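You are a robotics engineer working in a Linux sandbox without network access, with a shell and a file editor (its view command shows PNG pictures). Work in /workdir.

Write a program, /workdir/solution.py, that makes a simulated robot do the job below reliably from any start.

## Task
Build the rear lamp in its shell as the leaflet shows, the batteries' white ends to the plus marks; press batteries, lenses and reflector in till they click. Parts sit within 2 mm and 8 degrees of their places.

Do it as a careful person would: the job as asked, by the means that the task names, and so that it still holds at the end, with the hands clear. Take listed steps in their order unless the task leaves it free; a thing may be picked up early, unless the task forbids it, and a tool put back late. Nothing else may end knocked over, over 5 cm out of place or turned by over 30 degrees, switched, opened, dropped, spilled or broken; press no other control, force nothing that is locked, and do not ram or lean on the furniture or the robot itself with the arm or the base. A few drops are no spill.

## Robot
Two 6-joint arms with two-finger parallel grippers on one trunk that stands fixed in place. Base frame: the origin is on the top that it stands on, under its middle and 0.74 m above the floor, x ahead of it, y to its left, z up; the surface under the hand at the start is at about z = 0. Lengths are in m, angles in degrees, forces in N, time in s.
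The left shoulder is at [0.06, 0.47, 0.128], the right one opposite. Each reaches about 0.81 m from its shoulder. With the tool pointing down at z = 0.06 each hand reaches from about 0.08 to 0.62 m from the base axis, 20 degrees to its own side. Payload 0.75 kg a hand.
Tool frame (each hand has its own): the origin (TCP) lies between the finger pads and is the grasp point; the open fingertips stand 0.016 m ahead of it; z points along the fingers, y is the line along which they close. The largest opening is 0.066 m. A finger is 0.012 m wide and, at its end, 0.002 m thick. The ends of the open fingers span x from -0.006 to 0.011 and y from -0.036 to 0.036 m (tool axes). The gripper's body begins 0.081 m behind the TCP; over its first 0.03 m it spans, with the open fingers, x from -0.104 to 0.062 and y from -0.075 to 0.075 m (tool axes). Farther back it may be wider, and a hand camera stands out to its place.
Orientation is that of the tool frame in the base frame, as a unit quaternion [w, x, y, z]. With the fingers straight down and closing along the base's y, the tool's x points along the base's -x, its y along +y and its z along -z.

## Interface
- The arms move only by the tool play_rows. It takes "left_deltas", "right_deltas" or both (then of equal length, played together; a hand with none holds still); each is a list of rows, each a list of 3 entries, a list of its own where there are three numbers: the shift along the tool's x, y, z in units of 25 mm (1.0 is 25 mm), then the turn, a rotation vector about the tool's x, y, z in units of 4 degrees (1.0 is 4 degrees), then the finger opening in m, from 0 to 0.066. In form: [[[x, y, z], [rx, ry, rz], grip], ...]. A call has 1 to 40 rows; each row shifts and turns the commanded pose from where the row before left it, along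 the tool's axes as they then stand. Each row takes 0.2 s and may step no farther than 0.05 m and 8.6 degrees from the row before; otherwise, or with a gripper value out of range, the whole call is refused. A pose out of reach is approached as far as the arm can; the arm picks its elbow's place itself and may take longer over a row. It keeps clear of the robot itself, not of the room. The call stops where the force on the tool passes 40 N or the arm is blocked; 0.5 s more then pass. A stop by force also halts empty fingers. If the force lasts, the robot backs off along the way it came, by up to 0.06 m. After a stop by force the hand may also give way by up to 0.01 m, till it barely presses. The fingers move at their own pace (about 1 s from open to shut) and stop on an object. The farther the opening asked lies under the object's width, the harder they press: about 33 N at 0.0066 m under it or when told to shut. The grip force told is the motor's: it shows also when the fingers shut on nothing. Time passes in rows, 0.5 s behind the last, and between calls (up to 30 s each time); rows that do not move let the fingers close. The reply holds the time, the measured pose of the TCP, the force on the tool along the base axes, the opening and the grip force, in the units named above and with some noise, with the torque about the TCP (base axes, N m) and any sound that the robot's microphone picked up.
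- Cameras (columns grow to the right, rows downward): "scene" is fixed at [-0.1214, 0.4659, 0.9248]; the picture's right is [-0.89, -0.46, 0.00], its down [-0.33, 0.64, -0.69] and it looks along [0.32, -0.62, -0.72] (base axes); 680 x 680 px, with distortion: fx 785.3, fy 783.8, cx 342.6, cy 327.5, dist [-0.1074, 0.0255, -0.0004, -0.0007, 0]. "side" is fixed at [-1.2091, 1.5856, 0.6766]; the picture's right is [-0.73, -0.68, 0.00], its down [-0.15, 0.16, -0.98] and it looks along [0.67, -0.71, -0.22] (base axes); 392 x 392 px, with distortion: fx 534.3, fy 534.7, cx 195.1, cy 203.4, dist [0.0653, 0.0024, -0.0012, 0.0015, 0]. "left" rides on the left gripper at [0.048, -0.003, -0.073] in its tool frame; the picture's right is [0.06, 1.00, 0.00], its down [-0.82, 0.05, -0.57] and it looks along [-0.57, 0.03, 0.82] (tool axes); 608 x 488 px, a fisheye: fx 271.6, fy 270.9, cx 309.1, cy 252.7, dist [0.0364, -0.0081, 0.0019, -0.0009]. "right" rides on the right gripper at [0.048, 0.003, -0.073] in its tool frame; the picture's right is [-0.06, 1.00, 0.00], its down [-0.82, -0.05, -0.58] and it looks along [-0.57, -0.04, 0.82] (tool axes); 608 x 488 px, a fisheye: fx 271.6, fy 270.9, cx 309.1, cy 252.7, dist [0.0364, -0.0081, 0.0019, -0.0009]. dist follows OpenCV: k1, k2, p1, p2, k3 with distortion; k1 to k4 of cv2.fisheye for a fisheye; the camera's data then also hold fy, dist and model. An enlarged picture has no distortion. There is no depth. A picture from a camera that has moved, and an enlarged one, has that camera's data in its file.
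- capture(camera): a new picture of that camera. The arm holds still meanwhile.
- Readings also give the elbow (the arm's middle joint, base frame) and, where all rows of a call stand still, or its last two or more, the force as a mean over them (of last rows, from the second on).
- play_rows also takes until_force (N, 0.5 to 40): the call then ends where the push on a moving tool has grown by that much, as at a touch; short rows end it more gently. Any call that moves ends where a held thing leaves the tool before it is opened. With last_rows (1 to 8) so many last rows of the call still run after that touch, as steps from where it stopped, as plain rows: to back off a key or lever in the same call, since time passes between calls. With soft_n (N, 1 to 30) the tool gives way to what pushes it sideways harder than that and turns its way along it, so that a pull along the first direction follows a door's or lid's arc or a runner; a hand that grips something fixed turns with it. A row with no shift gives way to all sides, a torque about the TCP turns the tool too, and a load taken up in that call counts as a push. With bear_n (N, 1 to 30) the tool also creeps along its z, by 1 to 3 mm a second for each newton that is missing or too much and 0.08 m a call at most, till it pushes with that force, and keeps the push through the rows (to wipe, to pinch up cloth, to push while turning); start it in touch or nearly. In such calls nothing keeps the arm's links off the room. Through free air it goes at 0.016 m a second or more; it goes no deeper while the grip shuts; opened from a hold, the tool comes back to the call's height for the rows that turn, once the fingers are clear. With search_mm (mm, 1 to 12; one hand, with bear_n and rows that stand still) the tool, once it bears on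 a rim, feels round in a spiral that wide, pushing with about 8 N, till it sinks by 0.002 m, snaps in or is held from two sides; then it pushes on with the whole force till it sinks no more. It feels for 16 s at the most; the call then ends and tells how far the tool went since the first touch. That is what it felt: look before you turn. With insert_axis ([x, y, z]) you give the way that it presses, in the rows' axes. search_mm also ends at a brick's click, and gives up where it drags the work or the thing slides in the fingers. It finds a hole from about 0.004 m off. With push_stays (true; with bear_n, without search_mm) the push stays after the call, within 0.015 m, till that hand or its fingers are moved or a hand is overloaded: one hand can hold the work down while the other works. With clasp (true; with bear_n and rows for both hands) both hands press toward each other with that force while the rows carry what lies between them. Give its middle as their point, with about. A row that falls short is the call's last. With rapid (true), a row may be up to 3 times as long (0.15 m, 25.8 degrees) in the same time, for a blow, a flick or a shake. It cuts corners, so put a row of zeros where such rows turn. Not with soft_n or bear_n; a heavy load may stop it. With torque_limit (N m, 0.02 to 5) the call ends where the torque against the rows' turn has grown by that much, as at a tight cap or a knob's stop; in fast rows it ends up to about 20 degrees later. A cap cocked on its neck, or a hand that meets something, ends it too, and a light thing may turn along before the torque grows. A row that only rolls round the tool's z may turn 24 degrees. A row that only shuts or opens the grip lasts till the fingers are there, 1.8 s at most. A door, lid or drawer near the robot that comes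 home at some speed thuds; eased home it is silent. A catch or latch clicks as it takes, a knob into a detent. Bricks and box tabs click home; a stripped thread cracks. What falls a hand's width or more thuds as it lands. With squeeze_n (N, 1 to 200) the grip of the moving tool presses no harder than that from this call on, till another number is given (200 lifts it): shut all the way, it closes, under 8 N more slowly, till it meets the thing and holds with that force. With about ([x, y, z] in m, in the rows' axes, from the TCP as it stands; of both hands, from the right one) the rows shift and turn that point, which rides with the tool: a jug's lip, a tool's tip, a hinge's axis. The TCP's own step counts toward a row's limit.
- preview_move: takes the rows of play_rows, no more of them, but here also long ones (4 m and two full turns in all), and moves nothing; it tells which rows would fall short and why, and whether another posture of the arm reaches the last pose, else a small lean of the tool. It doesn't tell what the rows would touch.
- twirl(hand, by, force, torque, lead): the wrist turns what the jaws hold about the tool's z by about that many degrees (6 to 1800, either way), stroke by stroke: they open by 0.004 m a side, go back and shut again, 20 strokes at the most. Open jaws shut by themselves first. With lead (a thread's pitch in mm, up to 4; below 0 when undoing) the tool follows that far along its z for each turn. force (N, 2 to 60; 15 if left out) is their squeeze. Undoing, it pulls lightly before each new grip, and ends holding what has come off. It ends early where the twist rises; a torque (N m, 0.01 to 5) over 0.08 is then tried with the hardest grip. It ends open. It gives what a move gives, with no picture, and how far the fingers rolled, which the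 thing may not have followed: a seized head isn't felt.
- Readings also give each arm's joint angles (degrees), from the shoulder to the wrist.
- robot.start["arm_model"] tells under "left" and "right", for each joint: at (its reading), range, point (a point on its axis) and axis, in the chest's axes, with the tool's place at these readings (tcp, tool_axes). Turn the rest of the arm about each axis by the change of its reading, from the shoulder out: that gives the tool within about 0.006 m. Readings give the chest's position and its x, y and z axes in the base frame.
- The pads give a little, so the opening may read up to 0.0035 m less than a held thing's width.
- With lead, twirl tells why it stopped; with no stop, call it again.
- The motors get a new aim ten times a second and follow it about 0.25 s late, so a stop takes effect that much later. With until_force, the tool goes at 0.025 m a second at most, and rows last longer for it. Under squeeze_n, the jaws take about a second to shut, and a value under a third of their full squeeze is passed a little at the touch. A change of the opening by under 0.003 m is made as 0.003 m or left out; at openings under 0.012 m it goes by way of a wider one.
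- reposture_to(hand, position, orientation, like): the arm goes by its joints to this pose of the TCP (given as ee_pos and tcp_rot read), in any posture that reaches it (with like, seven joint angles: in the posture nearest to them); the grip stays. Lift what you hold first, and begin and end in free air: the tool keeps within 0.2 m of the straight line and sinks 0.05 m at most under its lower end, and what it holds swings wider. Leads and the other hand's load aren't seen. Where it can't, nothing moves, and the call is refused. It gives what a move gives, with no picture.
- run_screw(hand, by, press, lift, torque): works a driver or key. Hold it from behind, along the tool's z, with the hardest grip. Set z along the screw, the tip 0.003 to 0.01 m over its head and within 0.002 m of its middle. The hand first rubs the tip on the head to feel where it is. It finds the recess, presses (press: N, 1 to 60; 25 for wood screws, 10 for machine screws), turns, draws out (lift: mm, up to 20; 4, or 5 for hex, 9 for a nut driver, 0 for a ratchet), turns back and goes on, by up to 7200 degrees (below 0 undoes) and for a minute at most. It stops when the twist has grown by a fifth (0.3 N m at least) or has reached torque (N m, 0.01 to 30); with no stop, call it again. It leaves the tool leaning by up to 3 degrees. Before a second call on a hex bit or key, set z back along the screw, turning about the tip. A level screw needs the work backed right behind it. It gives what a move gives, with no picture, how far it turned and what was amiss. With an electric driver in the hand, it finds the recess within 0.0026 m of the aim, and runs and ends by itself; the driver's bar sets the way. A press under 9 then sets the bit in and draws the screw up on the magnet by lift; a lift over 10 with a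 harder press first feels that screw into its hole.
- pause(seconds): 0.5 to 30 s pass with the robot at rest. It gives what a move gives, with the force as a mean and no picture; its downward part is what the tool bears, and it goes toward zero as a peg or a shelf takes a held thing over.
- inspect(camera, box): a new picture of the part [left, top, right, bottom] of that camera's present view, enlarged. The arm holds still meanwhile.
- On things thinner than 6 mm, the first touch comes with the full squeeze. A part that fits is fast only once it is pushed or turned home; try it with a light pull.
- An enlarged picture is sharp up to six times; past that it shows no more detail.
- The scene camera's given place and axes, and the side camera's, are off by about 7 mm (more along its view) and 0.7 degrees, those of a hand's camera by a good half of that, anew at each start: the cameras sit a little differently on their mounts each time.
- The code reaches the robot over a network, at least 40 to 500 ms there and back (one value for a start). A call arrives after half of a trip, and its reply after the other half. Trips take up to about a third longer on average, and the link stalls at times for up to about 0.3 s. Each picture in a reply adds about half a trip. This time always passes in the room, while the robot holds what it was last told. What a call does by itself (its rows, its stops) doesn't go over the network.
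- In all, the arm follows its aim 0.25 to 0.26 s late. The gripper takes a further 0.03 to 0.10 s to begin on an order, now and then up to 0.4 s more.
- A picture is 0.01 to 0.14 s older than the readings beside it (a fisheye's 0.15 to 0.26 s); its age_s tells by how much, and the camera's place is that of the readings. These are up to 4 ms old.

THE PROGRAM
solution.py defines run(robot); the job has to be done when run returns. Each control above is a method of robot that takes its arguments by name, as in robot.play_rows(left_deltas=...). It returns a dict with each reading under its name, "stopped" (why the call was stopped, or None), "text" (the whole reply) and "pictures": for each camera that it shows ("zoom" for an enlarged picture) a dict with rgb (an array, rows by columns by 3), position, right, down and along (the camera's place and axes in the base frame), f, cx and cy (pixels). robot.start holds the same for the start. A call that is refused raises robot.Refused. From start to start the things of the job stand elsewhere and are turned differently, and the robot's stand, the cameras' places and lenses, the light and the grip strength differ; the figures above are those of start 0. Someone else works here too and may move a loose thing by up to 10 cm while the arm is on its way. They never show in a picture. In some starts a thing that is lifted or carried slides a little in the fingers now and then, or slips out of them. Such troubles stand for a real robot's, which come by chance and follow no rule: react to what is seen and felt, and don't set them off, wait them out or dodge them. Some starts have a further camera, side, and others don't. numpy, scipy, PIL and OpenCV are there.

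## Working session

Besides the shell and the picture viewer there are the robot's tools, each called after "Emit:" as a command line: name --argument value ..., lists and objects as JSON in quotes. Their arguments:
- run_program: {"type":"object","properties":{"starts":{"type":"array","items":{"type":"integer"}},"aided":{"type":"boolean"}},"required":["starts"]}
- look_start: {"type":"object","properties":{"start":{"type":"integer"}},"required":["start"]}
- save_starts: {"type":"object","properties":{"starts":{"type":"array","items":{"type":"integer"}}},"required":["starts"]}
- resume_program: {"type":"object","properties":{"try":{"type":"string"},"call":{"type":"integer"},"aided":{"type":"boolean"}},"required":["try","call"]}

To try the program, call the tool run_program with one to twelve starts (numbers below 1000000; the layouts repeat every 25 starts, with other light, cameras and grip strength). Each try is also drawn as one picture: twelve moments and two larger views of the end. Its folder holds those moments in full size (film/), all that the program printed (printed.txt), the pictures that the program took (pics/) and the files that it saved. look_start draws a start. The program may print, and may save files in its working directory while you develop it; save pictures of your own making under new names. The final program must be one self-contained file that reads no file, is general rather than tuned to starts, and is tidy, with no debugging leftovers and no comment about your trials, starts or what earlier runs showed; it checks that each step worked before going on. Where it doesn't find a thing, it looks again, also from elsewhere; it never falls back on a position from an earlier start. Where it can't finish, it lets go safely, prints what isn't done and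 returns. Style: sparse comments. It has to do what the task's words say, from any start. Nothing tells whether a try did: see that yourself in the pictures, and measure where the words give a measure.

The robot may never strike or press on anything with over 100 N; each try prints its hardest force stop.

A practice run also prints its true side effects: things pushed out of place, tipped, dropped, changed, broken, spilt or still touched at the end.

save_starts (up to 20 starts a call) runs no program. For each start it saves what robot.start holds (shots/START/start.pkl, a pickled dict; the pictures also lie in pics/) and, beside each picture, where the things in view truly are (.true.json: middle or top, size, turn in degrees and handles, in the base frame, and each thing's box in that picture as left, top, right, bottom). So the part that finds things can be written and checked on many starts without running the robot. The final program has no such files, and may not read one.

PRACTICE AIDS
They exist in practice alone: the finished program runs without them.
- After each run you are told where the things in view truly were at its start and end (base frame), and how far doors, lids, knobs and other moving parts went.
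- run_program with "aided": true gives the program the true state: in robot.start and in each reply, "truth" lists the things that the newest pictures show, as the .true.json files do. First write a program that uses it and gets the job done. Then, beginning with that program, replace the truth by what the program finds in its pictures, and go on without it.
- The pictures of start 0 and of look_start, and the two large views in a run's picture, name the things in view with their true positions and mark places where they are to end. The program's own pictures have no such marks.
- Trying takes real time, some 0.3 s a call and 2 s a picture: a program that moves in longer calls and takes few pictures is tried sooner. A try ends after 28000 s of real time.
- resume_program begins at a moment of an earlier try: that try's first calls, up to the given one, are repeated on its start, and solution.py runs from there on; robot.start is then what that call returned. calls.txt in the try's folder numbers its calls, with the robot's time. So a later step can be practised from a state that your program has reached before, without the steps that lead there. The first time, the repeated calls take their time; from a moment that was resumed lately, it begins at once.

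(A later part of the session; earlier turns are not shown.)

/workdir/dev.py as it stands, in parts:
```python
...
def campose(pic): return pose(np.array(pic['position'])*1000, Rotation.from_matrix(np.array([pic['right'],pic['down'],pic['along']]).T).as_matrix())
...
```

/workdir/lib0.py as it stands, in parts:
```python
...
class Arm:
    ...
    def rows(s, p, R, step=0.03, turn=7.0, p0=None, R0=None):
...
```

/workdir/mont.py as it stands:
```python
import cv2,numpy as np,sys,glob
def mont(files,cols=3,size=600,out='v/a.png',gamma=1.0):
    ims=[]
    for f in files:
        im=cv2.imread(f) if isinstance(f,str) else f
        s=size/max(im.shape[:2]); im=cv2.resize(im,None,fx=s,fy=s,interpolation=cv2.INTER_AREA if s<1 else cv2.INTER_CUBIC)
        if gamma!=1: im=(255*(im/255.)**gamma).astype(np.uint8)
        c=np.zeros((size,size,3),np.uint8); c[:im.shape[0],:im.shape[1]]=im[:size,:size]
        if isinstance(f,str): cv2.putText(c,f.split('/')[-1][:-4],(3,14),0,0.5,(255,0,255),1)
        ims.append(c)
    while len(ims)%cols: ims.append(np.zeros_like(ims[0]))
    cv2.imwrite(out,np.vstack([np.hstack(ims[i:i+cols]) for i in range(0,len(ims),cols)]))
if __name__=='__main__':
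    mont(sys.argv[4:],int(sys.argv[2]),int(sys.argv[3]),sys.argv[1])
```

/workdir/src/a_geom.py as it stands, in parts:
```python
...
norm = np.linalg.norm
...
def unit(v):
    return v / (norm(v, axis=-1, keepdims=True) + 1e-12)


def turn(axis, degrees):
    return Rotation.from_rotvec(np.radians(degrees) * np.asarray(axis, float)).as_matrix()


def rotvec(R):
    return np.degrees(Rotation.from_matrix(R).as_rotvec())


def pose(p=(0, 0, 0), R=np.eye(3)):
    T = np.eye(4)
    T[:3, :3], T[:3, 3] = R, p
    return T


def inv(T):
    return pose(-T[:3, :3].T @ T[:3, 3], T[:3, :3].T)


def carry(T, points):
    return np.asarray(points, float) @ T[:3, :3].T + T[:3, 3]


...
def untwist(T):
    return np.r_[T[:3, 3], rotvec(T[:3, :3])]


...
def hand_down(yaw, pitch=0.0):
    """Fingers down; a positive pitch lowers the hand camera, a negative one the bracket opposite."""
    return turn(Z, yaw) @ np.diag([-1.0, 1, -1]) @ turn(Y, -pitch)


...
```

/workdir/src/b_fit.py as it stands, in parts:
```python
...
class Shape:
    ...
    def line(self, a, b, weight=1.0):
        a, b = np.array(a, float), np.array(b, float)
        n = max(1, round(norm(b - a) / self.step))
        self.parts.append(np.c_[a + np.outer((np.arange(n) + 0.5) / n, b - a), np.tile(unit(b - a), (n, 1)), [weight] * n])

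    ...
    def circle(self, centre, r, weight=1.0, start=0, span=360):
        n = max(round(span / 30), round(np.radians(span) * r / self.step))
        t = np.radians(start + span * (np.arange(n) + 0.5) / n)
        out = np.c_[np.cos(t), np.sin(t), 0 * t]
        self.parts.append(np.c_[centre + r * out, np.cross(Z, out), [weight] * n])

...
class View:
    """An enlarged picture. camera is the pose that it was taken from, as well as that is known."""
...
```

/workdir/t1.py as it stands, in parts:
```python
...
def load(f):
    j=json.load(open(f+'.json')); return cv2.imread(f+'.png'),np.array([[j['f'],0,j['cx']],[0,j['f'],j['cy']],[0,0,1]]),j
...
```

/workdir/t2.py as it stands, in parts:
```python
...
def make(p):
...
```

View /workdir/v/a.png

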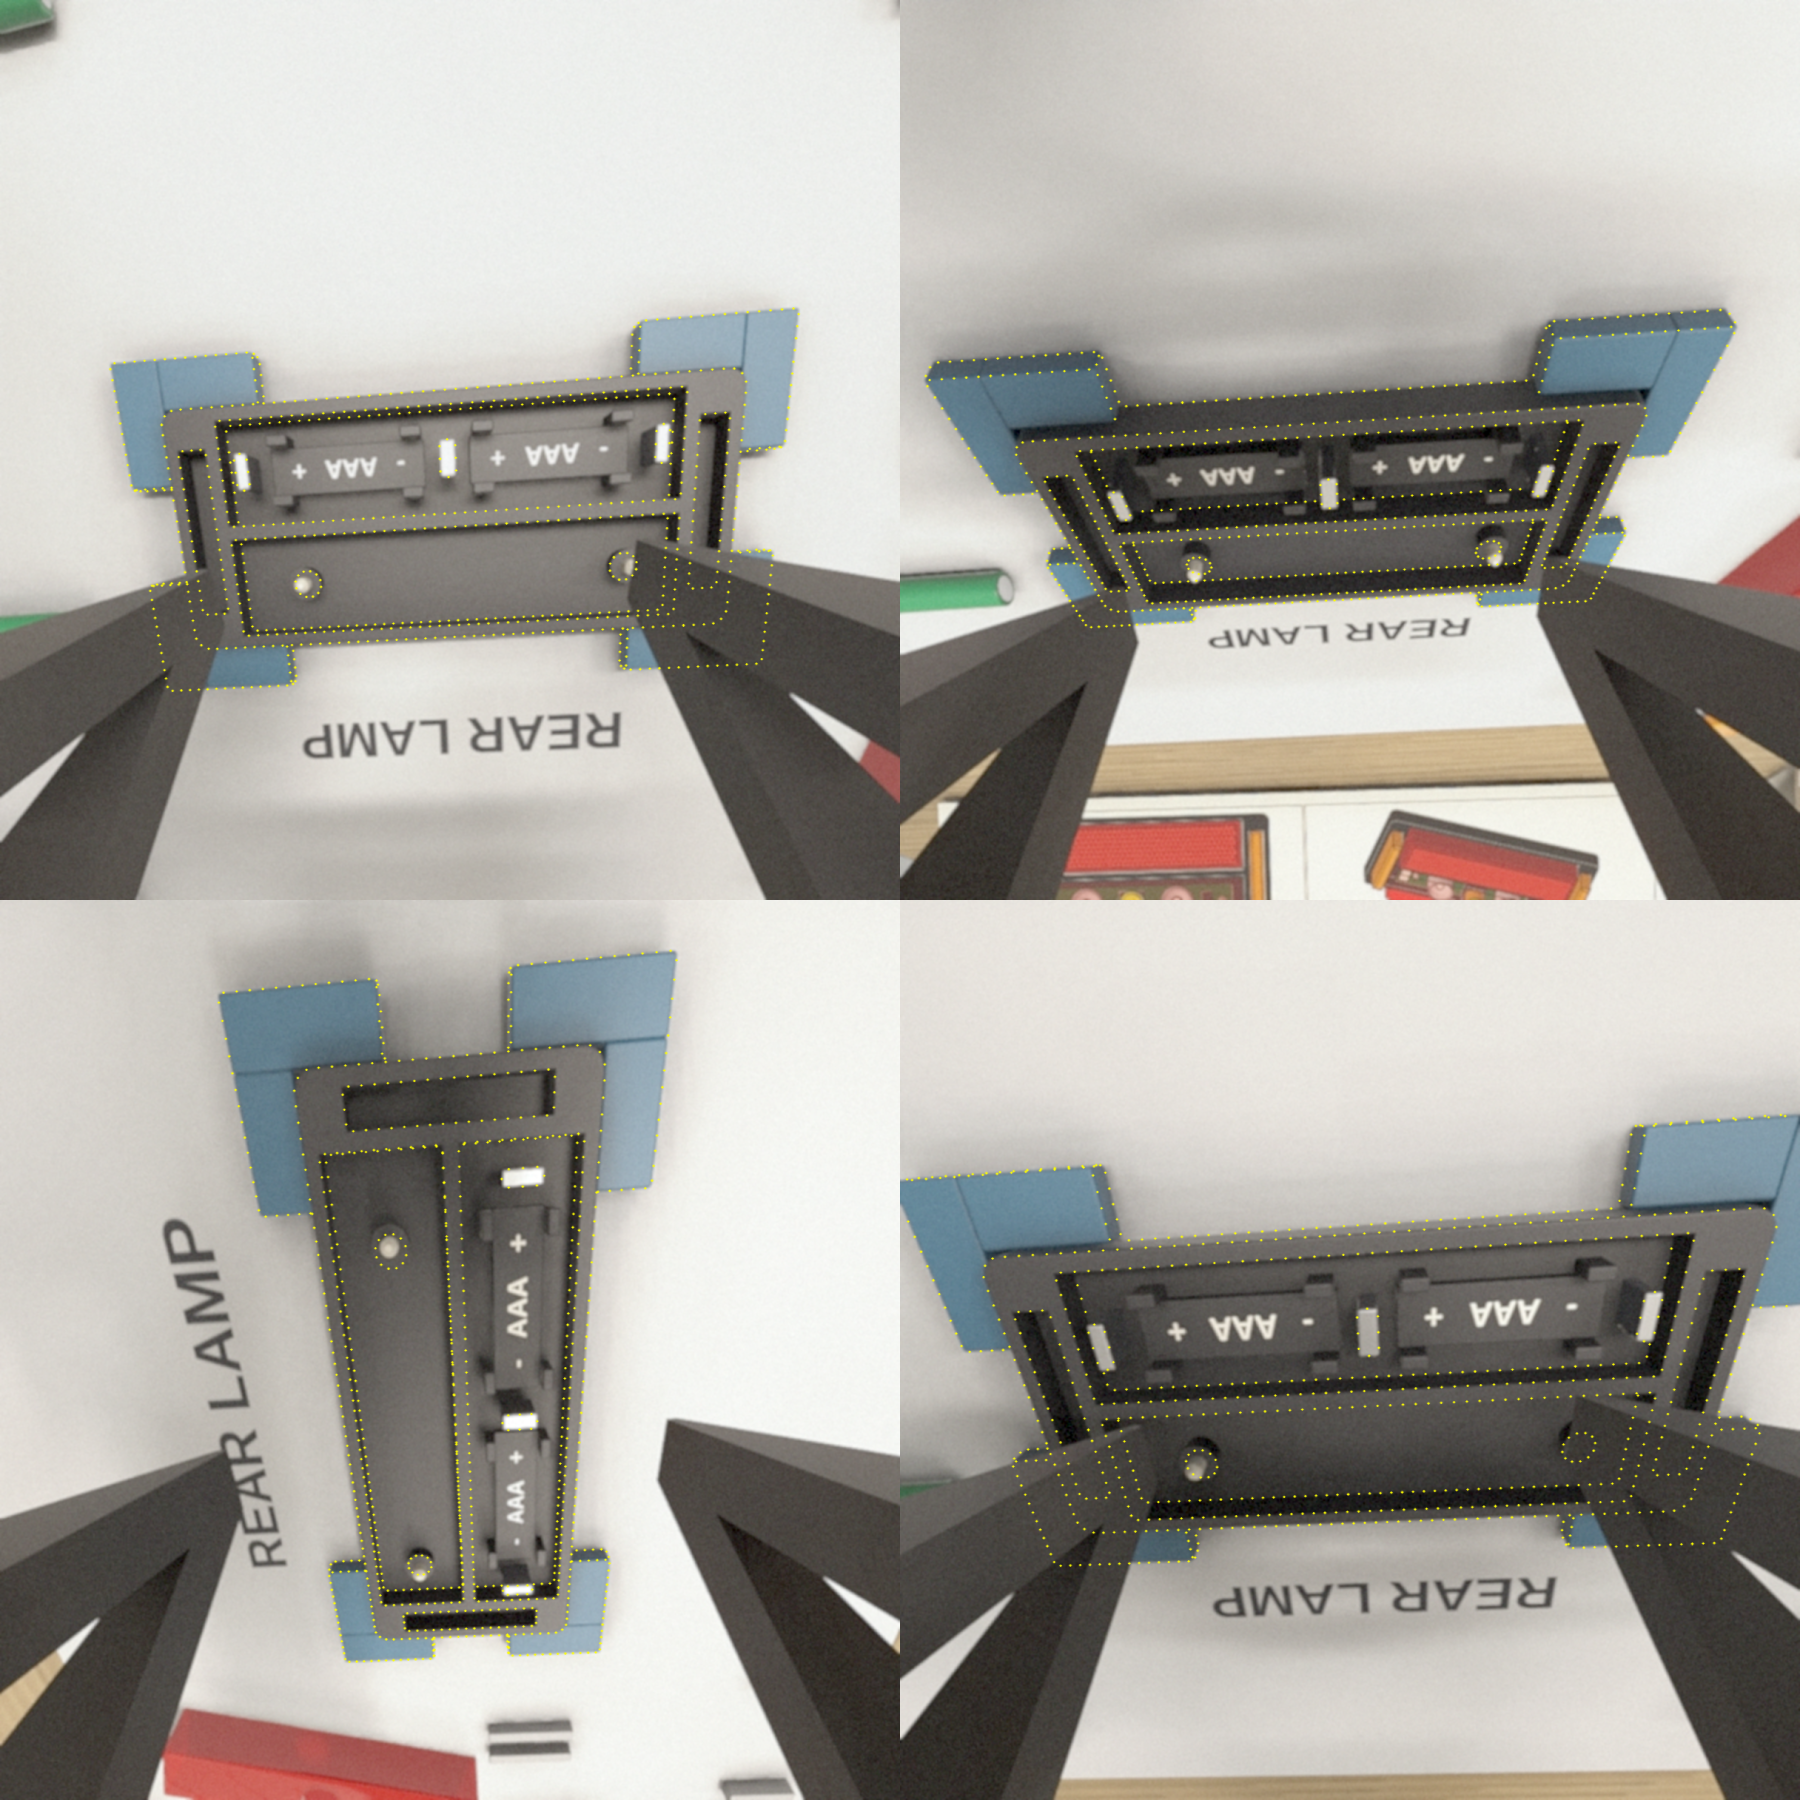

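```bash
cd /workdir; cat > t4.py <<'EOF'
exec(open('t2.py').read().split("if __name__")[0])
par=pickle.load(open('shellpar.pkl','rb')); par['bx0']=29
W=pose((330,-210,4)); sh=make(par); out={}
for s in (0,1,2):
    st,log=pickle.load(open(f'runs/004_start{s}/shellviews.pkl','rb')); rows=[]
    for r,pic,cp,cR in log:
        v=View(pic); C=campose(pic); f=fit(sh,v,inv(C)@W,(7,7,5,3,3,3),tries=3000)
        Ct=W@inv(f.T); q=r['right_tcp_rot']; Tr=pose(np.array(r['right_ee_pos'])*1000,Rotation.from_quat([*q[1:],q[0]]).as_matrix())
        Tt=Ct@inv(C)@Tr
        rows.append(dict(q=np.array(r['right_joint angles']),Tr=Tr,C=C,Ct=Ct,score=f.score,cmd=pose(cp*1000,cR),spread=f.spread))
        if s==0: print(f'{f.score:.2f}',np.array(r['right_joint angles']),'dp',Tt[:3,3]-Tr[:3,3],'dr',rotvec(Tt[:3,:3]@Tr[:3,:3].T), untwist(inv(Tr)@C)[:3])
    out[s]=(st['arm_model']['right'],st['chest position'],rows)
pickle.dump(out,open('kin.pkl','wb'))
for s in out: print(out[s][0]['at'],out[s][0]['tcp'], np.round([r['score'] for r in out[s][2]],2))
EOF
python3 t4.py
```

```text
0.63 [ 43.1   6.5   0.  113.2  -0.6  60.8 153.2] dp [-3.08 -1.98 -1.03] dr [-1.3  -1.15 -0.07] [ 48.15   2.79 -72.54]
0.77 [ 28.2 -11.2   0.  137.   33.2  36.4 114.1] dp [-5.11 -1.66 -4.57] dr [-0.84 -0.43  0.06] [ 48.34   2.76 -72.2 ]
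0.61 [ 40.4  27.7   0.   79.9   3.2  97.  152.8] dp [-2.87 -2.83 -0.56] dr [-1.56 -0.89 -0.19] [ 48.55   2.87 -72.94]
0.81 [ 53.4   0.7   0.  101.5 -10.   76.2 165.7] dp [-3.37 -1.52 -1.07] dr [-0.71 -1.63 -0.5 ] [ 48.35   2.92 -72.44]
0.66 [ 40.9   8.4   0.  109.9  -0.6  61.2 101.2] dp [ 0.3  -3.37 -0.98] dr [-0.97 -1.67 -0.09] [ 47.89   3.28 -72.58]
0.66 [ 19.3   9.5   0.  111.1  31.5  68.3  64.9] dp [-1.9  -4.48 -5.79] dr [-1.49 -0.18 -0.05] [ 47.98   3.29 -72.21]
0.69 [ 51.4  25.2   0.   84.4 -12.5  92.3 115.8] dp [ 0.17 -3.02  1.06] dr [-0.98 -2.36  0.01] [ 48.11   3.24 -72.75]
0.76 [ 47.3  -6.9   0.  110.2  -4.1  68.  108.6] dp [ 1.39 -3.42 -0.82] dr [-0.61 -1.11 -0.48] [ 48.06   3.16 -72.18]
0.63 [ 41.5  11.9   0.  105.8  -0.5  62.8  41.8] dp [ 3.87 -0.62 -1.12] dr [-0.72 -1.73 -0.09] [ 47.6    3.23 -72.54]
0.69 [30.9 33.   0.  74.2 14.5 99.1 30. ] dp [ 2.42 -2.29 -5.36] dr [-1.59 -0.77 -0.33] [ 46.82   3.51 -72.7 ]
0.66 [ 59.6  11.8   0.  106.  -26.4  69.2  73.2] dp [3.59 0.76 2.44] dr [ 0.29 -2.08  0.08] [ 47.64   3.44 -72.42]
0.78 [ 35.9  -3.    0.  106.5   8.1  72.1  33.7] dp [ 4.95 -2.35 -2.75] dr [-0.63 -0.61 -0.45] [ 47.52   3.19 -72.62]
0.62 [ 43.2  13.4   0.  103.5  -0.4  63.6  -1.4] dp [ 4.    2.26 -1.17] dr [-0.32 -1.48 -0.21] [ 47.03   3.03 -72.62]
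0.64 [ 43.7  40.4   0.   61.1  -0.9 108.7  -1.3] dp [ 3.47  0.92 -4.53] dr [-0.96 -1.2  -0.58] [ 47.     2.76 -73.21]
0.66 [ 56.9  -1.8   0.  123.6 -27.2  46.   31.6] dp [4.   4.38 2.5 ] dr [ 0.56 -1.1   0.33] [ 47.34   3.27 -72.31]
0.68 [ 33.9   5.1   0.   95.2   9.5  81.9 -12.5] dp [ 3.17  0.43 -3.29] dr [-0.61 -0.98 -0.6 ] [ 47.01   3.01 -72.73]
0.66 [ 45.6  12.8   0.  104.   -0.5  63.2 -43.8] dp [ 2.06  5.04 -1.33] dr [-0.17 -0.72 -0.18] [ 47.23   2.35 -72.92]
0.77 [ 56.7  32.7   0.   74.9 -16.2  98.1 -32. ] dp [ 2.16  5.36 -3.59] dr [-0.64 -1.68 -0.33] [ 47.18   2.65 -72.96]
0.75 [ 41.9  -7.8   0.  129.8   6.7  34.6 -50.5] dp [1.41 5.98 0.57] dr [-0.11 -0.29  0.22] [ 47.47   2.82 -72.42]
0.66 [ 37.6  13.3   0.   84.3   5.9  90.8 -52.6] dp [ 1.72  4.29 -2.61] dr [-1.1  -0.82 -0.61] [ 47.01   2.52 -72.84]
0.60 [ 46.9  11.6   0.  106.9  -0.2  62.5 -87.6] dp [-1.36  5.61 -1.48] dr [-0.74 -0.37 -0.1 ] [ 47.41   2.22 -72.42]
0.77 [ 66.5  16.5   0.  101.4 -28.8  76.4 -58.1] dp [-0.54  7.44 -2.12] dr [ 0.09 -1.42 -0.08] [ 47.42   2.29 -72.8 ]
0.65 [  29.1    0.4    0.   120.2   28.3   53.4 -119.1] dp [-2.78  4.71 -0.71] dr [-1.16  0.07  0.12] [ 47.49   2.32 -72.14]
0.68 [ 44.   16.5   0.   79.6  -0.4  94.1 -90.7] dp [-0.23  4.76 -2.27] dr [-0.97 -0.57 -0.7 ] [ 47.61   2.31 -72.8 ]
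0.50 [  46.2    9.     0.   110.6   -0.7   61.6 -133.2] dp [-3.25  3.37 -0.87] dr [-1.01  0.3  -0.09] [ 47.98   2.2  -72.36]
0.74 [ 66.6  -2.9   0.  128.3 -37.7  49.5 -89.6] dp [-3.73  6.54 -1.73] dr [ 0.3  -1.07  0.1 ] [ 47.51   2.28 -72.67]
0.64 [  28.5   13.     0.   102.9   22.7   75.5 -156.4] dp [-4.71  2.19 -1.56] dr [-1.77  0.03  0.03] [ 48.12   2.73 -72.68]
0.70 [  50.4   13.2    0.    84.3   -6.6   90.5 -129.2] dp [-4.    2.83 -1.29] dr [-0.84 -1.35 -0.68] [ 47.86   2.28 -72.58]
[6.09, -21.97, 0.0, 109.71, 0.02, 92.9, 5.95] [0.2993, -0.4444, 0.1127] [0.63 0.77 0.61 0.81 0.66 0.66 0.69 0.76 0.63 0.69 0.66 0.78 0.62 0.64 0.66 0.68 0.66 0.77 0.75 0.66 0.6  0.77 0.65 0.68 0.5  0.74 0.64 0.7 ]
[22.21, -10.94, 0.0, 94.44, -0.09, 97.17, 21.88] [0.3354, -0.3579, 0.1401] [0.65 0.78 0.65 0.82 0.69 0.67 0.76 0.78 0.66 0.72 0.68 0.8  0.64 0.67 0.67 0.69 0.66 0.75 0.78 0.69 0.59 0.79 0.67 0.7  0.58 0.77 0.7  0.72]
[13.67, -18.89, 0.0, 93.52, 0.11, 106.13, 13.6] [0.2988, -0.4115, 0.1829] [0.72 0.8  0.71 0.82 0.73 0.49 0.75 0.79 0.78 0.78 0.5  0.8  0.69 0.67 0.74 0.73 0.72 0.8  0.78 0.72 0.68 0.82 0.7  0.73 0.55 0.78 0.47 0.73]
```

```bash
cd /workdir; cat > t5.py <<'EOF'
exec(open('dev.py').read())
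out=pickle.load(open('kin.pkl','rb'))
J6=[0,1,3,4,5,6]
def chain(m,chest,q):
    T=pose(np.array(chest)*1000); ax=[];pt=[]
    for j in J6:
        a=unit(np.array(m['axis'][j])); p=np.array(m['point'][j])*1000
        ax.append(T[:3,:3]@a); pt.append(carry(T,p))
        R=turn(a,q[j]-m['at'][j]); T=T@pose(p-R@p,R)
    return T@pose(np.array(m['tcp'])*1000,Rotation.from_matrix(np.array(m['tool_axes']).T).as_matrix()),np.array(ax),np.array(pt)
for s,(m,chest,rows) in out.items():
    rows=[r for r in rows if r['score']>0.59]
    A=[];b=[]
    fk=np.array([untwist(inv(r['Tr'])@chain(m,chest,r['q'])[0]) for r in rows]); print('fk err',fk.mean(0),fk.std(0))
    for r in rows:
        T,ax,pt=chain(m,chest,r['q']); c=carry(r['C'],[0,0,140.]); ct=carry(r['Ct'],[0,0,140.])
        e=np.r_[ct-c,rotvec(r['Ct'][:3,:3]@r['C'][:3,:3].T)]
        Jq=np.r_[np.radians(np.cross(ax,c-pt)).T,ax.T]
        Rc=r['C'][:3,:3]
        JX=np.c_[np.r_[Rc,np.zeros((3,3))],np.r_[np.radians(np.cross(Rc.T,c-r['C'][:3,3])).T,Rc]]
        JB=np.c_[np.r_[np.eye(3),np.zeros((3,3))],np.r_[np.radians(np.cross(np.eye(3),c-[330,-210,0])).T,np.eye(3)]]
        # gravity torques
        ms=[(1,(pt[1]+pt[2])/2,0.8),(2,(pt[2]+pt[4])/2,0.75),(5,carry(T,[-8,0,-120]),0.9)]
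        tau=np.array([sum(np.cross(p-pt[j],[0,0,-9.81*mm])@ax[j] for k,p,mm in ms if k>=j)/1000 for j in range(6)])
        dqc=np.linalg.solve(Jq,np.r_[(r['cmd'][:3,3]-r['Tr'][:3,3])+np.radians(np.cross(rotvec(r['cmd'][:3,:3]@r['Tr'][:3,:3].T),c-r['Tr'][:3,3])),rotvec(r['cmd'][:3,:3]@r['Tr'][:3,:3].T)])
        r.update(Jq=Jq,JX=JX,JB=JB,tau=tau,e=e,dqc=dqc,qq=np.radians(r['q'][J6]))
    wt=np.r_[1,1,1,3,3,3]
    def tryfit(name,f):
        A=np.concatenate([f(r)*wt[:,None] for r in rows]); b=np.concatenate([r['e']*wt for r in rows])
        x=np.linalg.solve(A.T@A+np.eye(A.shape[1])*0.003,A.T@b); res=((b-A@x).reshape(-1,6)/wt)
        print(s,name,'res',res.std(0),'\n    x',x); return res
    tryfit('X+q',lambda r:np.c_[r['JX'],r['Jq']])
    tryfit('X+q+B',lambda r:np.c_[r['JX'],r['Jq'],r['JB']])
    tryfit('X+q+tau',lambda r:np.c_[r['JX'],r['Jq'],r['Jq']*r['tau']])
    res=tryfit('X+q+tau+sgn',lambda r:np.c_[r['JX'],r['Jq'],r['Jq']*r['tau'],r['Jq']*np.tanh(r['tau']/0.05)])
    res=tryfit('X+q+tau+sgn+dqc',lambda r:np.c_[r['JX'],r['Jq'],r['Jq']*r['tau'],r['Jq']*np.tanh(r['tau']/0.05),r['Jq']*r['dqc']])
    res=tryfit('X+q+tau+sgn+B',lambda r:np.c_[r['JX'],r['Jq'],r['Jq']*r['tau'],r['Jq']*np.tanh(r['tau']/0.05),r['JB']])
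    if s==0:
        for r,e in zip(rows,res): print(r['tau'],r['dqc'],np.linalg.solve(r['Jq'],e))
EOF
python3 t5.py
```

```text
fk err [ 0.01 -0.08 -0.25  0.02 -0.    0.  ] [0.25 0.26 0.22 0.05 0.06 0.07]
0 X+q res [0.39 0.43 0.44 0.15 0.29 0.07] 
    x [-2.68  2.45  3.17 -0.26  0.46 -0.14  0.76  0.07  0.02 -1.4  -0.26  1.94]
0 X+q+B res [0.34 0.23 0.42 0.15 0.27 0.05] 
    x [-2.34  2.66  2.84 -0.27  0.25  0.16  0.78  0.53 -0.44 -1.45 -0.03  1.41 -0.92 -0.68  0.39  0.21 -0.15 -0.21]
0 X+q+tau res [0.37 0.33 0.41 0.15 0.26 0.07] 
    x [-1.89  2.52  3.06 -0.27 -0.08  0.62  0.76 -0.14 -0.48 -1.4  -0.3   1.01  0.    0.04  0.16  0.1  -0.32 -0.76]
0 X+q+tau+sgn res [0.37 0.36 0.41 0.15 0.26 0.07] 
    x [-2.12  2.52  3.05 -0.26  0.06  0.41  0.77 -0.07 -0.25 -1.4  -0.3   1.26  0.    0.04  0.16  0.45 -0.25 -0.2   0.   -0.07 -0.25 -0.07 -0.02 -0.02]
0 X+q+tau+sgn+dqc res [0.37 0.35 0.43 0.16 0.25 0.06] 
    x [-2.2   2.5   3.02 -0.27  0.08  0.37  0.76 -0.1  -0.2  -1.44 -0.3   1.33  0.    0.04  0.13  0.48 -0.29 -0.16  0.   -0.1  -0.2  -0.07 -0.01 -0.02  0.09 -0.04  0.01  0.1
 -0.01  0.16]
0 X+q+tau+sgn+B res [0.35 0.27 0.41 0.14 0.24 0.05] 
    x [-1.98  3.18  1.98 -0.26 -0.02  0.52  0.79  0.06 -0.31 -1.46 -0.05  0.96  0.    0.02  0.09  0.16 -0.49 -0.14  0.    0.06 -0.31 -0.07 -0.01 -0.07 -0.58 -0.35 -1.63  0.14
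 -0.06 -0.22]
[ 0.    5.06  3.19  0.03 -0.07  0.  ] [-0.29  0.08 -0.21  0.7  -0.43 -0.42] [ 0.07  0.07 -0.16 -0.13  0.24  0.13]
[ 0.    3.26  3.25 -0.15  0.11 -0.  ] [-0.38 -0.71  0.44  1.15  0.   -1.21] [-0.02 -0.03  0.21  0.28 -0.25 -0.41]
[ 0.    7.09  3.23 -0.01 -0.35 -0.02] [ 0.12 -0.11  0.06  0.43 -0.03  0.03] [-0.28  0.17 -0.18  0.34  0.19 -0.33]
[ 0.    4.89  3.62  0.13 -0.05  0.01] [ 0.17 -1.16  0.62  0.15 -0.59  0.11] [ 0.09 -0.08  0.15 -0.   -0.2   0.13]
[ 0.    5.36  3.3   0.07 -0.01  0.  ] [-0.09  0.34  0.02  0.66  0.08 -0.4 ] [ 0.17 -0.12  0.07 -0.29 -0.11  0.3 ]
[ 0.    5.36  3.18 -0.24 -0.12  0.  ] [ 0.02  0.38 -0.04  0.32  0.26 -0.08] [-0.02  0.1  -0.11 -0.03  0.08  0.04]
[ 0.    6.91  3.25  0.2  -0.29 -0.02] [-0.12  0.21 -0.74  0.24  0.22 -0.17] [ 0.1  -0.2   0.29 -0.2  -0.29  0.16]
[0.   4.2  3.74 0.11 0.08 0.01] [-0.48 -0.79  0.16  1.07 -0.09 -0.96] [-0.26  0.29 -0.41  0.4   0.34 -0.36]
[ 0.    5.79  3.37  0.05  0.05 -0.  ] [-0.1   0.29 -0.71  0.58 -0.04 -0.37] [ 0.32 -0.12  0.07 -0.48 -0.12  0.51]
[ 0.    7.62  3.33 -0.14 -0.26 -0.  ] [ 0.03  0.07 -0.19  0.65 -0.02 -0.24] [-0.02  0.16 -0.23  0.04  0.26  0.03]
[ 0.    5.71  3.3   0.31 -0.09 -0.02] [ 0.37 -1.09  0.3  -0.03 -0.32  0.36] [ 0.1  -0.17  0.21 -0.16 -0.13  0.3 ]
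[ 0.    4.64  3.76 -0.05  0.11  0.01] [-0.15 -0.87 -0.49  0.41  0.12 -0.28] [-0.29  0.36 -0.34  0.29  0.36 -0.38]
[ 0.    5.97  3.41  0.    0.06 -0.  ] [ 0.29  0.07 -0.24  0.34 -0.32 -0.19] [ 0.16 -0.32  0.35 -0.3  -0.36  0.35]
[ 0.    8.21  3.38  0.01 -0.29 -0.  ] [ 0.21 -0.12 -0.03  0.38 -0.07  0.18] [-0.18  0.01  0.05  0.25  0.04 -0.14]
[ 0.    4.44  3.43  0.21  0.16 -0.02] [ 0.19 -0.84  0.1   0.38 -0.39 -0.23] [-0.1  -0.05 -0.03  0.18  0.03 -0.28]
[ 0.    5.47  3.74 -0.13  0.04  0.01] [ 0.14  0.07 -0.14  0.39 -0.09 -0.08] [-0.   -0.39  0.59 -0.   -0.46 -0.07]
[ 0.    5.91  3.4  -0.04  0.05 -0.  ] [ 0.19  0.    0.16  0.51 -0.06 -0.45] [-0.11 -0.14  0.14  0.21 -0.11 -0.21]
[ 0.    7.6   3.33  0.15 -0.25  0.  ] [ 0.15  0.21 -0.72  0.13  0.29  0.1 ] [ 0.06  0.18 -0.1  -0.06  0.1   0.05]
[ 0.    3.88  3.51 -0.08  0.32 -0.02] [ 0.38 -0.73  0.45  0.35 -0.62  0.36] [ 0.06  0.15 -0.17 -0.1   0.2   0.06]
[ 0.    6.21  3.66 -0.13 -0.06  0.01] [ 0.16  0.09 -0.33  0.14 -0.14  0.07] [ 0.14 -0.03 -0.01 -0.21  0.    0.13]
[ 0.    5.67  3.29 -0.06 -0.01  0.  ] [ 0.24 -1.14  0.66  0.16 -0.57 -0.38] [-0.08  0.11 -0.19  0.17  0.34 -0.21]
[ 0.    6.07  3.2   0.24 -0.16  0.  ] [ 0.36 -0.14 -0.02  0.26 -0.28  0.34] [ 0.    0.07  0.   -0.01 -0.03  0.02]
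[ 0.    4.56  3.32 -0.29 -0.   -0.02] [ 0.2  -0.68  0.63  0.68 -0.17 -0.34] [ 0.23 -0.06 -0.08 -0.35 -0.02  0.46]
[ 0.    6.47  3.61 -0.07 -0.13  0.01] [ 0.13 -0.06 -0.16  0.14 -0.03 -0.23] [-0.22  0.23 -0.33  0.19  0.22 -0.23]
[ 0.    4.05  3.16  0.22 -0.01  0.  ] [ 0.5  -0.83  0.52 -0.11 -0.56  0.4 ] [ 0.03  0.04  0.13 -0.21 -0.17  0.29]
[ 0.    5.73  3.2  -0.27 -0.21 -0.02] [-0.05  0.33 -0.41  0.71  0.27 -0.62] [ 0.07  0.11 -0.16 -0.04  0.09  0.18]
[ 0.    6.12  3.58  0.02 -0.14  0.01] [-0.01 -0.23  0.14  0.19 -0.32 -0.01] [ 0.01 -0.26  0.28  0.02 -0.33  0.09]
fk err [ 0.05  0.01  0.14 -0.01 -0.01  0.  ] [0.24 0.24 0.29 0.06 0.06 0.07]
1 X+q res [0.55 0.52 0.92 0.24 0.29 0.07] 
    x [-4.97 -0.53  3.53 -0.14  2.07 -2.7  -0.05  0.66 -0.98 -1.17  1.65  0.14]
1 X+q+B res [0.32 0.22 0.52 0.18 0.27 0.06] 
    x [-4.12  0.06  2.69 -0.13  1.43 -1.78  0.05  0.43 -0.27 -1.29  1.53 -0.51  2.98  2.8   0.81  0.43 -0.09  0.37]
1 X+q+tau res [0.52 0.48 0.64 0.27 0.26 0.08] 
    x [-5.76 -0.03  2.76 -0.1   2.61 -3.47 -0.05  1.17 -1.3  -1.16  1.47  1.07  0.   -0.08  0.12 -0.74 -0.41 -2.52]
1 X+q+tau+sgn res [0.53 0.48 0.64 0.27 0.25 0.08] 
    x [-6.08 -0.03  2.72 -0.09  2.8  -3.77 -0.05  0.59 -0.67 -1.17  1.47  1.42  0.   -0.08  0.13 -0.36 -0.19 -0.19  0.    0.59 -0.67 -0.08 -0.05 -0.12]
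1 X+q+tau+sgn+dqc res [0.53 0.49 0.64 0.26 0.25 0.09] 
    x [-5.5   0.13  2.58 -0.1   2.42 -3.21 -0.04  0.59 -0.69 -1.17  1.45  0.76  0.   -0.08  0.15 -0.39 -0.27 -0.23  0.    0.59 -0.69 -0.08 -0.03 -0.12 -0.11  0.    0.03  0.07
  0.12  0.14]
1 X+q+tau+sgn+B res [0.34 0.27 0.48 0.16 0.23 0.06] 
    x [-5.42  0.6   1.8  -0.12  2.3  -3.04  0.06  0.05 -0.22 -1.3   1.46  1.02  0.    0.03  0.12  0.49 -0.5  -0.08  0.    0.05 -0.22 -0.1  -0.03 -0.15  3.78  3.58 -0.21  0.47
 -0.11  0.36]
fk err [0.04 0.01 0.1  0.01 0.01 0.01] [0.23 0.25 0.22 0.06 0.05 0.06]
2 X+q res [0.61 0.92 1.2  0.25 0.2  0.11] 
    x [ 6.11  0.76 -0.75 -0.81 -1.81  3.41  1.05  1.02 -1.06 -3.54  0.96 -2.  ]
2 X+q+B res [0.37 0.3  0.51 0.2  0.19 0.07] 
    x [ 3.18  1.11 -1.22 -0.84  0.18  0.55  0.81  0.77  0.12 -3.24  0.61  1.25  4.44  4.43  3.31  0.1  -0.7   0.07]
2 X+q+tau res [0.54 0.71 0.77 0.21 0.26 0.08] 
    x [ 5.97  1.39 -1.8  -0.75 -1.76  3.31  1.05  1.84 -0.72 -3.52  0.74 -1.89  0.   -0.12 -0.07 -1.25 -0.47 -0.83]
2 X+q+tau+sgn res [0.55 0.72 0.78 0.19 0.26 0.08] 
    x [ 6.49  1.38 -1.86 -0.74 -2.17  3.86  1.05  0.92 -0.36 -3.52  0.74 -2.57  0.   -0.12 -0.07 -0.67 -0.04  0.01  0.    0.92 -0.36 -0.11 -0.1  -0.03]
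2 X+q+tau+sgn+dqc res [0.58 0.64 0.71 0.19 0.25 0.09] 
    x [ 5.18  1.5  -1.83 -0.73 -1.17  2.42  1.1   0.82 -0.41 -3.52  0.69 -0.83  0.   -0.09 -0.04 -0.49 -0.41 -0.08  0.    0.82 -0.41 -0.15 -0.04 -0.04 -0.33 -0.12 -0.01 -0.09
 -0.11 -0.23]
2 X+q+tau+sgn+B res [0.38 0.34 0.48 0.18 0.18 0.07] 
    x [ 2.82  1.28 -1.52 -0.84  0.41  0.19  0.82  0.51  0.   -3.26  0.53  1.68  0.    0.    0.07  1.04 -0.38  0.03  0.    0.51  0.   -0.13 -0.01 -0.06  5.32  5.29  5.31  0.35
 -0.93  0.06]
```

```bash
cd /workdir; cat > src/kin0.py <<'EOF'

class Chain:
    """The arm's joints as the robot's model gives them."""

    def __init__(self, start, side):
        model = start['arm_model'][side]
        self.used = [j for j, (lo, hi) in enumerate(model['range']) if hi > lo]
        chest = np.array(start['chest position'])
        self.axes = unit(np.array(model['axis'])[self.used])
        self.points = 1000 * (np.array(model['point'])[self.used] + chest)
        self.at, self.limits = np.array(model['at'])[self.used], np.array(model['range'])[self.used]
        self.tool = pose(1000 * (np.array(model['tcp']) + chest), Rotation.from_matrix(np.array(model['tool_axes']).T).as_matrix())

    def forward(self, q):
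        turns = Rotation.from_rotvec(self.axes * np.radians(q - self.at)[:, None]).as_matrix()
        T, axes, points = np.eye(4), np.empty((6, 3)), np.empty((6, 3))
        for j, (R, p) in enumerate(zip(turns, self.points)):
            axes[j], points[j] = T[:3, :3] @ self.axes[j], T[:3, :3] @ p + T[:3, 3]
            T = T @ pose(p - R @ p, R)
        T = T @ self.tool
        return T, np.r_[np.radians(np.cross(axes, T[:3, 3] - points)).T, axes.T]

    def solve(self, T, q):
        for _ in range(25):
            now, J = self.forward(q)
            miss = np.r_[T[:3, 3] - now[:3, 3], rotvec(T[:3, :3] @ now[:3, :3].T)]
            if abs(miss).max() < 0.005:
                return q
            step = np.linalg.solve(J.T @ J + 1e-4 * np.eye(6), J.T @ miss)
            q = q + step * min(1, 25 / abs(step).max())
        return None

def tcp_of(r, side='right'):
    w, x, y, z = r[side + '_tcp_rot']
    return pose(1000 * np.array(r[side + '_ee_pos']), Rotation.from_quat([x, y, z, w]).as_matrix())

class A0:
    def __init__(s, robot):
        s.robot = robot; s.ch = Chain(robot.start, 'right'); s.take(robot.start); s.cmd = s.T.copy(); s.grip = 0.066
    def take(s, r):
        s.r = r; s.T = tcp_of(r); s.qr = np.array(r['right_joint angles'])[s.ch.used]
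        T, J = s.ch.forward(s.qr); w = np.r_[[1 / 0.05] * 3, [1 / 0.04] * 3]
        miss = np.r_[s.T[:3, 3] - T[:3, 3], rotvec(s.T[:3, :3] @ T[:3, :3].T)]
        A = J * w[:, None]; s.q = s.qr + np.linalg.solve(A.T @ A + np.eye(6) / 0.03**2, A.T @ (miss * w))
        return r
    def through(s, Ts, **k):
        rows = []
        for T in Ts:
            d = untwist(inv(s.cmd) @ T); rows.append([(d[:3] / 25).tolist(), (d[3:] / 4).tolist(), s.grip]); s.cmd = T
        for i in range(0, len(rows), 40): r = s.take(s.robot.play_rows(right_deltas=rows[i:i + 40], **k))
        return r
    def go(s, T, step=30, **k):
        rv = rotvec(T[:3, :3] @ s.cmd[:3, :3].T); d = T[:3, 3] - s.cmd[:3, 3]
        n = int(max(1, np.ceil(norm(d) / step), np.ceil(norm(rv) / 7)))
        return s.through([pose(s.cmd[:3, 3] + d * i / n, turn(rv, i / n) @ s.cmd[:3, :3]) for i in range(1, n + 1)], **k)
EOF
cat > e1.py <<'EOF'
import pickle
def run(robot):
    a = A0(robot); log = []
    P = pose((335, -210, 60), hand_down(0))
    a.go(P); q0 = a.ch.solve(P, a.q)
    for j in range(6):
        for v in list(range(1, 10)) + list(range(8, -10, -1)) + list(range(-8, 1)):
            q = q0.copy(); q[j] += 0.17 * v
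            r = a.through([a.ch.forward(q)[0]])
            log.append((j, q, a.q, a.qr, a.T, r['right_wrist_force'], r['time_s']))
    for i in range(6):
        r = a.take(robot.pause(seconds=3)); log.append((6, q, a.q, a.qr, a.T, r['right_wrist_force'], r['time_s']))
    rng = np.random.default_rng(0)
    for amp, n, hold in ((1.2, 12, 1), (1.2, 12, 2), (1.2, 24, 1), (2.0, 24, 1)):
        for i in range(6):
            q = q0 + rng.normal(size=6) * 0.5
            r = a.through([a.ch.forward(q + amp * (1 - k / n) * (-1) ** k * np.array([0.5, 1, 1, 1, 1, 1]))[0] for k in range(n + 1) for h in range(hold)])
            log.append((7, q, a.q, a.qr, a.T, r['right_wrist_force'], r['time_s']))
    pickle.dump((robot.start['arm_model'], log), open('fr.pkl', 'wb'))
EOF
cat src/a_geom.py src/kin0.py e1.py > solution.py
```

```text
(no output)
```

Emit:
run_program --starts '[0,1,2]' --aided true

```text
start 0: the program crashed; ended at 294 s after 242 calls; force stops 0; side effects: none; picture: runs/005_start0/film.png
truly, at the start (base frame, m): circuit board middle [0.253, -0.012, 0.013], turned -26.0 degrees; mirror cup middle [0.438, -0.322, 0.009], turned 26.0 degrees; mirror cup middle [0.179, -0.326, 0.005], turned 88.0 degrees; lamp button middle [0.076, -0.182, 0.006], turned -29.0 degrees; battery middle [0.219, -0.313, 0.009], turned -84.0 degrees; side lens middle [0.474, -0.04, 0.006], turned 0.0 degrees; battery middle [0.353, -0.329, 0.009], turned -89.0 degrees; side lens middle [0.297, -0.357, 0.007], turned -84.0 degrees; lamp lens middle [0.385, -0.08, 0.015], turned -17.0 degrees; reflector middle [0.146, -0.24, 0.011], turned -67.0 degrees; new jockey wheel middle [0.238, 0.355, 0.015], turned -90.0 degrees; lamp shell middle [0.33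, -0.21, 0.012], turned -90.0 degrees; cage plate middle [0.44, 0.222, 0.014], turned -90.0 degrees; new jockey wheel middle [0.238, 0.27, 0.015], turned -90.0 degrees; leaflet middle [0.629, 0.25, 0.133], turned -90.0 degrees; folded orange t-shirt middle [0.122, -0.713, 0.052], turned -180.0 degrees
truly, at the end (base frame, m): circuit board middle [0.253, -0.012, 0.013], turned -26.0 degrees; mirror cup middle [0.179, -0.326, 0.005], turned 88.0 degrees; lamp button middle [0.076, -0.182, 0.006], turned -29.0 degrees; battery middle [0.219, -0.313, 0.009], turned -84.0 degrees; side lens middle [0.474, -0.04, 0.006], turned 0.0 degrees; battery middle [0.353, -0.329, 0.009], turned -89.0 degrees; side lens middle [0.297, -0.357, 0.007], turned -84.0 degrees; lamp lens middle [0.385, -0.08, 0.015], turned -17.0 degrees; reflector middle [0.146, -0.24, 0.011], turned -67.0 degrees; lamp shell middle [0.33, -0.21, 0.012], turned -90.0 degrees; leaflet middle [0.619, -0.235, 0.133], turned -94.0 degrees; new jockey wheel middle [0.238, 0.355, 0.015], turned -90.0 degrees; worn jockey wheel middle [0.47, 0.053, 0.003], turned -90.0 degrees; scrap tray middle [0.295, 0.082, 0.011], turned -90.0 degrees; cage plate middle [0.44, 0.222, 0.014], turned -90.0 degrees; new jockey wheel middle [0.238, 0.27, 0.015], turned -90.0 degrees
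Traceback (most recent call last):
  File "solution.py", line 143, in run
    r = a.through([a.ch.forward(q + amp * (1 - k / n) * (-1) ** k * np.array([0.5, 1, 1, 1, 1, 1]))[0] for k in range(n + 1) for h in range(hold)])
  File "solution.py", line 121, in through
    for i in range(0, len(rows), 40): r = s.take(s.robot.play_rows(right_deltas=rows[i:i + 40], **k))
                                                 ~~~~~~~~~~~~~~~~~^^^^^^^^^^^^^^^^^^^^^^^^^^^^^^^^^^
Refused: row 2 steps farther than a row can; nothing moved

start 1: the program crashed; ended at 360 s after 242 calls; force stops 0; side effects: none; picture: runs/005_start1/film.png
truly, at the start (base frame, m): circuit board middle [0.19, -0.066, 0.01], turned -119.0 degrees; mirror cup middle [0.458, -0.4, 0.009], turned 3.0 degrees; mirror cup middle [0.389, -0.328, 0.009], turned 46.0 degrees; lamp button middle [0.367, -0.384, 0.01], turned 140.0 degrees; battery middle [0.334, -0.344, 0.009], turned -82.0 degrees; side lens middle [0.36, 0.001, 0.006], turned 90.0 degrees; battery middle [0.249, -0.269, 0.009], turned -81.0 degrees; side lens middle [0.264, -0.064, 0.007], turned 0.0 degrees; lamp lens middle [0.19, -0.161, 0.015], turned -168.0 degrees; reflector middle [0.301, -0.459, 0.013], turned 100.0 degrees; lamp shell middle [0.33, -0.21, 0.012], turned -90.0 degrees; new jockey wheel middle [0.238, 0.355, 0.015], turned -90.0 degrees; leaflet middle [0.614, -0.245, 0.133], turned -95.0 degrees; cage plate middle [0.44, 0.222, 0.014], turned -90.0 degrees; new jockey wheel middle [0.238, 0.27, 0.015], turned -90.0 degrees; leaflet middle [0.629, 0.25, 0.133], turned -90.0 degrees
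truly, at the end (base frame, m): circuit board middle [0.19, -0.066, 0.01], turned -119.0 degrees; mirror cup middle [0.458, -0.4, 0.009], turned 3.0 degrees; mirror cup middle [0.389, -0.328, 0.009], turned 46.0 degrees; lamp button middle [0.367, -0.384, 0.01], turned 140.0 degrees; battery middle [0.334, -0.344, 0.009], turned -82.0 degrees; side lens middle [0.36, 0.001, 0.006], turned 90.0 degrees; battery middle [0.249, -0.269, 0.009], turned -81.0 degrees; side lens middle [0.264, -0.064, 0.007], turned 0.0 degrees; lamp lens middle [0.19, -0.161, 0.015], turned -168.0 degrees; reflector middle [0.301, -0.459, 0.013], turned 100.0 degrees; lamp shell middle [0.33, -0.21, 0.012], turned -90.0 degrees; leaflet middle [0.614, -0.245, 0.133], turned -95.0 degrees; worn jockey wheel middle [0.47, 0.053, 0.003], turned -90.0 degrees; scrap tray middle [0.295, 0.082, 0.011], turned -90.0 degrees; new jockey wheel middle [0.238, 0.355, 0.015], turned -90.0 degrees; cage plate middle [0.44, 0.222, 0.014], turned -90.0 degrees
Traceback (most recent call last):
  File "solution.py", line 143, in run
    r = a.through([a.ch.forward(q + amp * (1 - k / n) * (-1) ** k * np.array([0.5, 1, 1, 1, 1, 1]))[0] for k in range(n + 1) for h in range(hold)])
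  File "solution.py", line 121, in through
    for i in range(0, len(rows), 40): r = s.take(s.robot.play_rows(right_deltas=rows[i:i + 40], **k))
                                                 ~~~~~~~~~~~~~~~~~^^^^^^^^^^^^^^^^^^^^^^^^^^^^^^^^^^
Refused: row 2 steps farther than a row can; nothing moved

start 2: the program crashed; ended at 284 s after 242 calls; force stops 0; side effects: none; picture: runs/005_start2/film.png
truly, at the start (base frame, m): circuit board middle [0.082, -0.211, 0.006], turned 137.0 degrees; mirror cup middle [0.443, -0.344, 0.009], turned -110.0 degrees; mirror cup middle [0.283, -0.39, 0.009], turned 85.0 degrees; lamp button middle [0.26, -0.136, 0.01], turned -77.0 degrees; battery middle [0.218, -0.355, 0.014], turned -90.0 degrees; side lens middle [0.254, -0.024, 0.007], turned -104.0 degrees; battery middle [0.373, -0.366, 0.009], turned -92.0 degrees; side lens middle [0.418, -0.226, 0.007], turned 38.0 degrees; lamp lens middle [0.128, -0.045, 0.011], turned 144.0 degrees; reflector middle [0.413, -0.091, 0.015], turned 117.0 degrees; new jockey wheel middle [0.238, 0.355, 0.015], turned -90.0 degrees; cage plate middle [0.44, 0.222, 0.014], turned -90.0 degrees; new jockey wheel middle [0.238, 0.27, 0.015], turned -90.0 degrees; leaflet middle [0.629, 0.25, 0.133], turned -90.0 degrees; thumb nut middle [0.277, 0.188, 0.013], turned -90.0 degrees; lamp shell middle [0.33, -0.21, 0.012], turned -90.0 degrees
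truly, at the end (base frame, m): circuit board middle [0.082, -0.211, 0.006], turned 137.0 degrees; mirror cup middle [0.443, -0.344, 0.009], turned -110.0 degrees; mirror cup middle [0.283, -0.39, 0.009], turned 85.0 degrees; lamp button middle [0.26, -0.136, 0.01], turned -77.0 degrees; battery middle [0.218, -0.355, 0.014], turned -90.0 degrees; side lens middle [0.254, -0.024, 0.007], turned -104.0 degrees; battery middle [0.373, -0.366, 0.009], turned -92.0 degrees; side lens middle [0.418, -0.226, 0.007], turned 38.0 degrees; lamp lens middle [0.128, -0.045, 0.011], turned 144.0 degrees; reflector middle [0.413, -0.091, 0.015], turned 117.0 degrees; lamp shell middle [0.33, -0.21, 0.012], turned -90.0 degrees; leaflet middle [0.603, -0.259, 0.133], turned -97.0 degrees; new jockey wheel middle [0.238, 0.355, 0.015], turned -90.0 degrees; worn jockey wheel middle [0.47, 0.053, 0.003], turned -90.0 degrees; scrap tray middle [0.295, 0.082, 0.011], turned -90.0 degrees; cage plate middle [0.44, 0.222, 0.014], turned -90.0 degrees
Traceback (most recent call last):
  File "solution.py", line 143, in run
    r = a.through([a.ch.forward(q + amp * (1 - k / n) * (-1) ** k * np.array([0.5, 1, 1, 1, 1, 1]))[0] for k in range(n + 1) for h in range(hold)])
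  File "solution.py", line 121, in through
    for i in range(0, len(rows), 40): r = s.take(s.robot.play_rows(right_deltas=rows[i:i + 40], **k))
                                                 ~~~~~~~~~~~~~~~~~^^^^^^^^^^^^^^^^^^^^^^^^^^^^^^^^^^
Refused: row 2 steps farther than a row can; nothing moved
```

```bash
cd /workdir; cat > t6.py <<'EOF'
exec(open('dev.py').read())
im=np.full((900,1800,3),255,np.uint8)
for s in range(3):
    m,log=pickle.load(open(f'runs/005_start{s}/fr.pkl','rb'))
    q0=log[-25][1]
    for j in range(6):
        L=[l for l in log if l[0]==j]
        pts=[(int(150+300*j+(l[1][j]-q0[j])*85),int(150+300*s-(l[2][j]-q0[j])*85)) for l in L]
        cv2.line(im,(300*j,300*s+300),(300*j+300,300*s),(200,200,200)); cv2.rectangle(im,(300*j,300*s),(300*j+300,300*s+300),(0,0,0))
        for a,b in zip(pts,pts[1:]): cv2.line(im,a,b,(255,0,0)); cv2.circle(im,b,2,(0,0,255),-1)
    for l in log[-30:]:
        if s<2: print(s,l[0],l[2]-l[1],l[6])
cv2.imwrite('v/a.png',im)
m,log=pickle.load(open(f'runs/005_start0/fr.pkl','rb'))
print(np.array([l[2][0] for l in log if l[0]==0])/0.08789)
EOF
python3 t6.py
```

```text
Traceback (most recent call last):
  File "/workdir/t6.py", line 4, in <module>
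    m,log=pickle.load(open(f'runs/005_start{s}/fr.pkl','rb'))
                      ~~~~^^^^^^^^^^^^^^^^^^^^^^^^^^^^^^^^^^
FileNotFoundError: [Errno 2] No such file or directory: 'runs/005_start0/fr.pkl'
```

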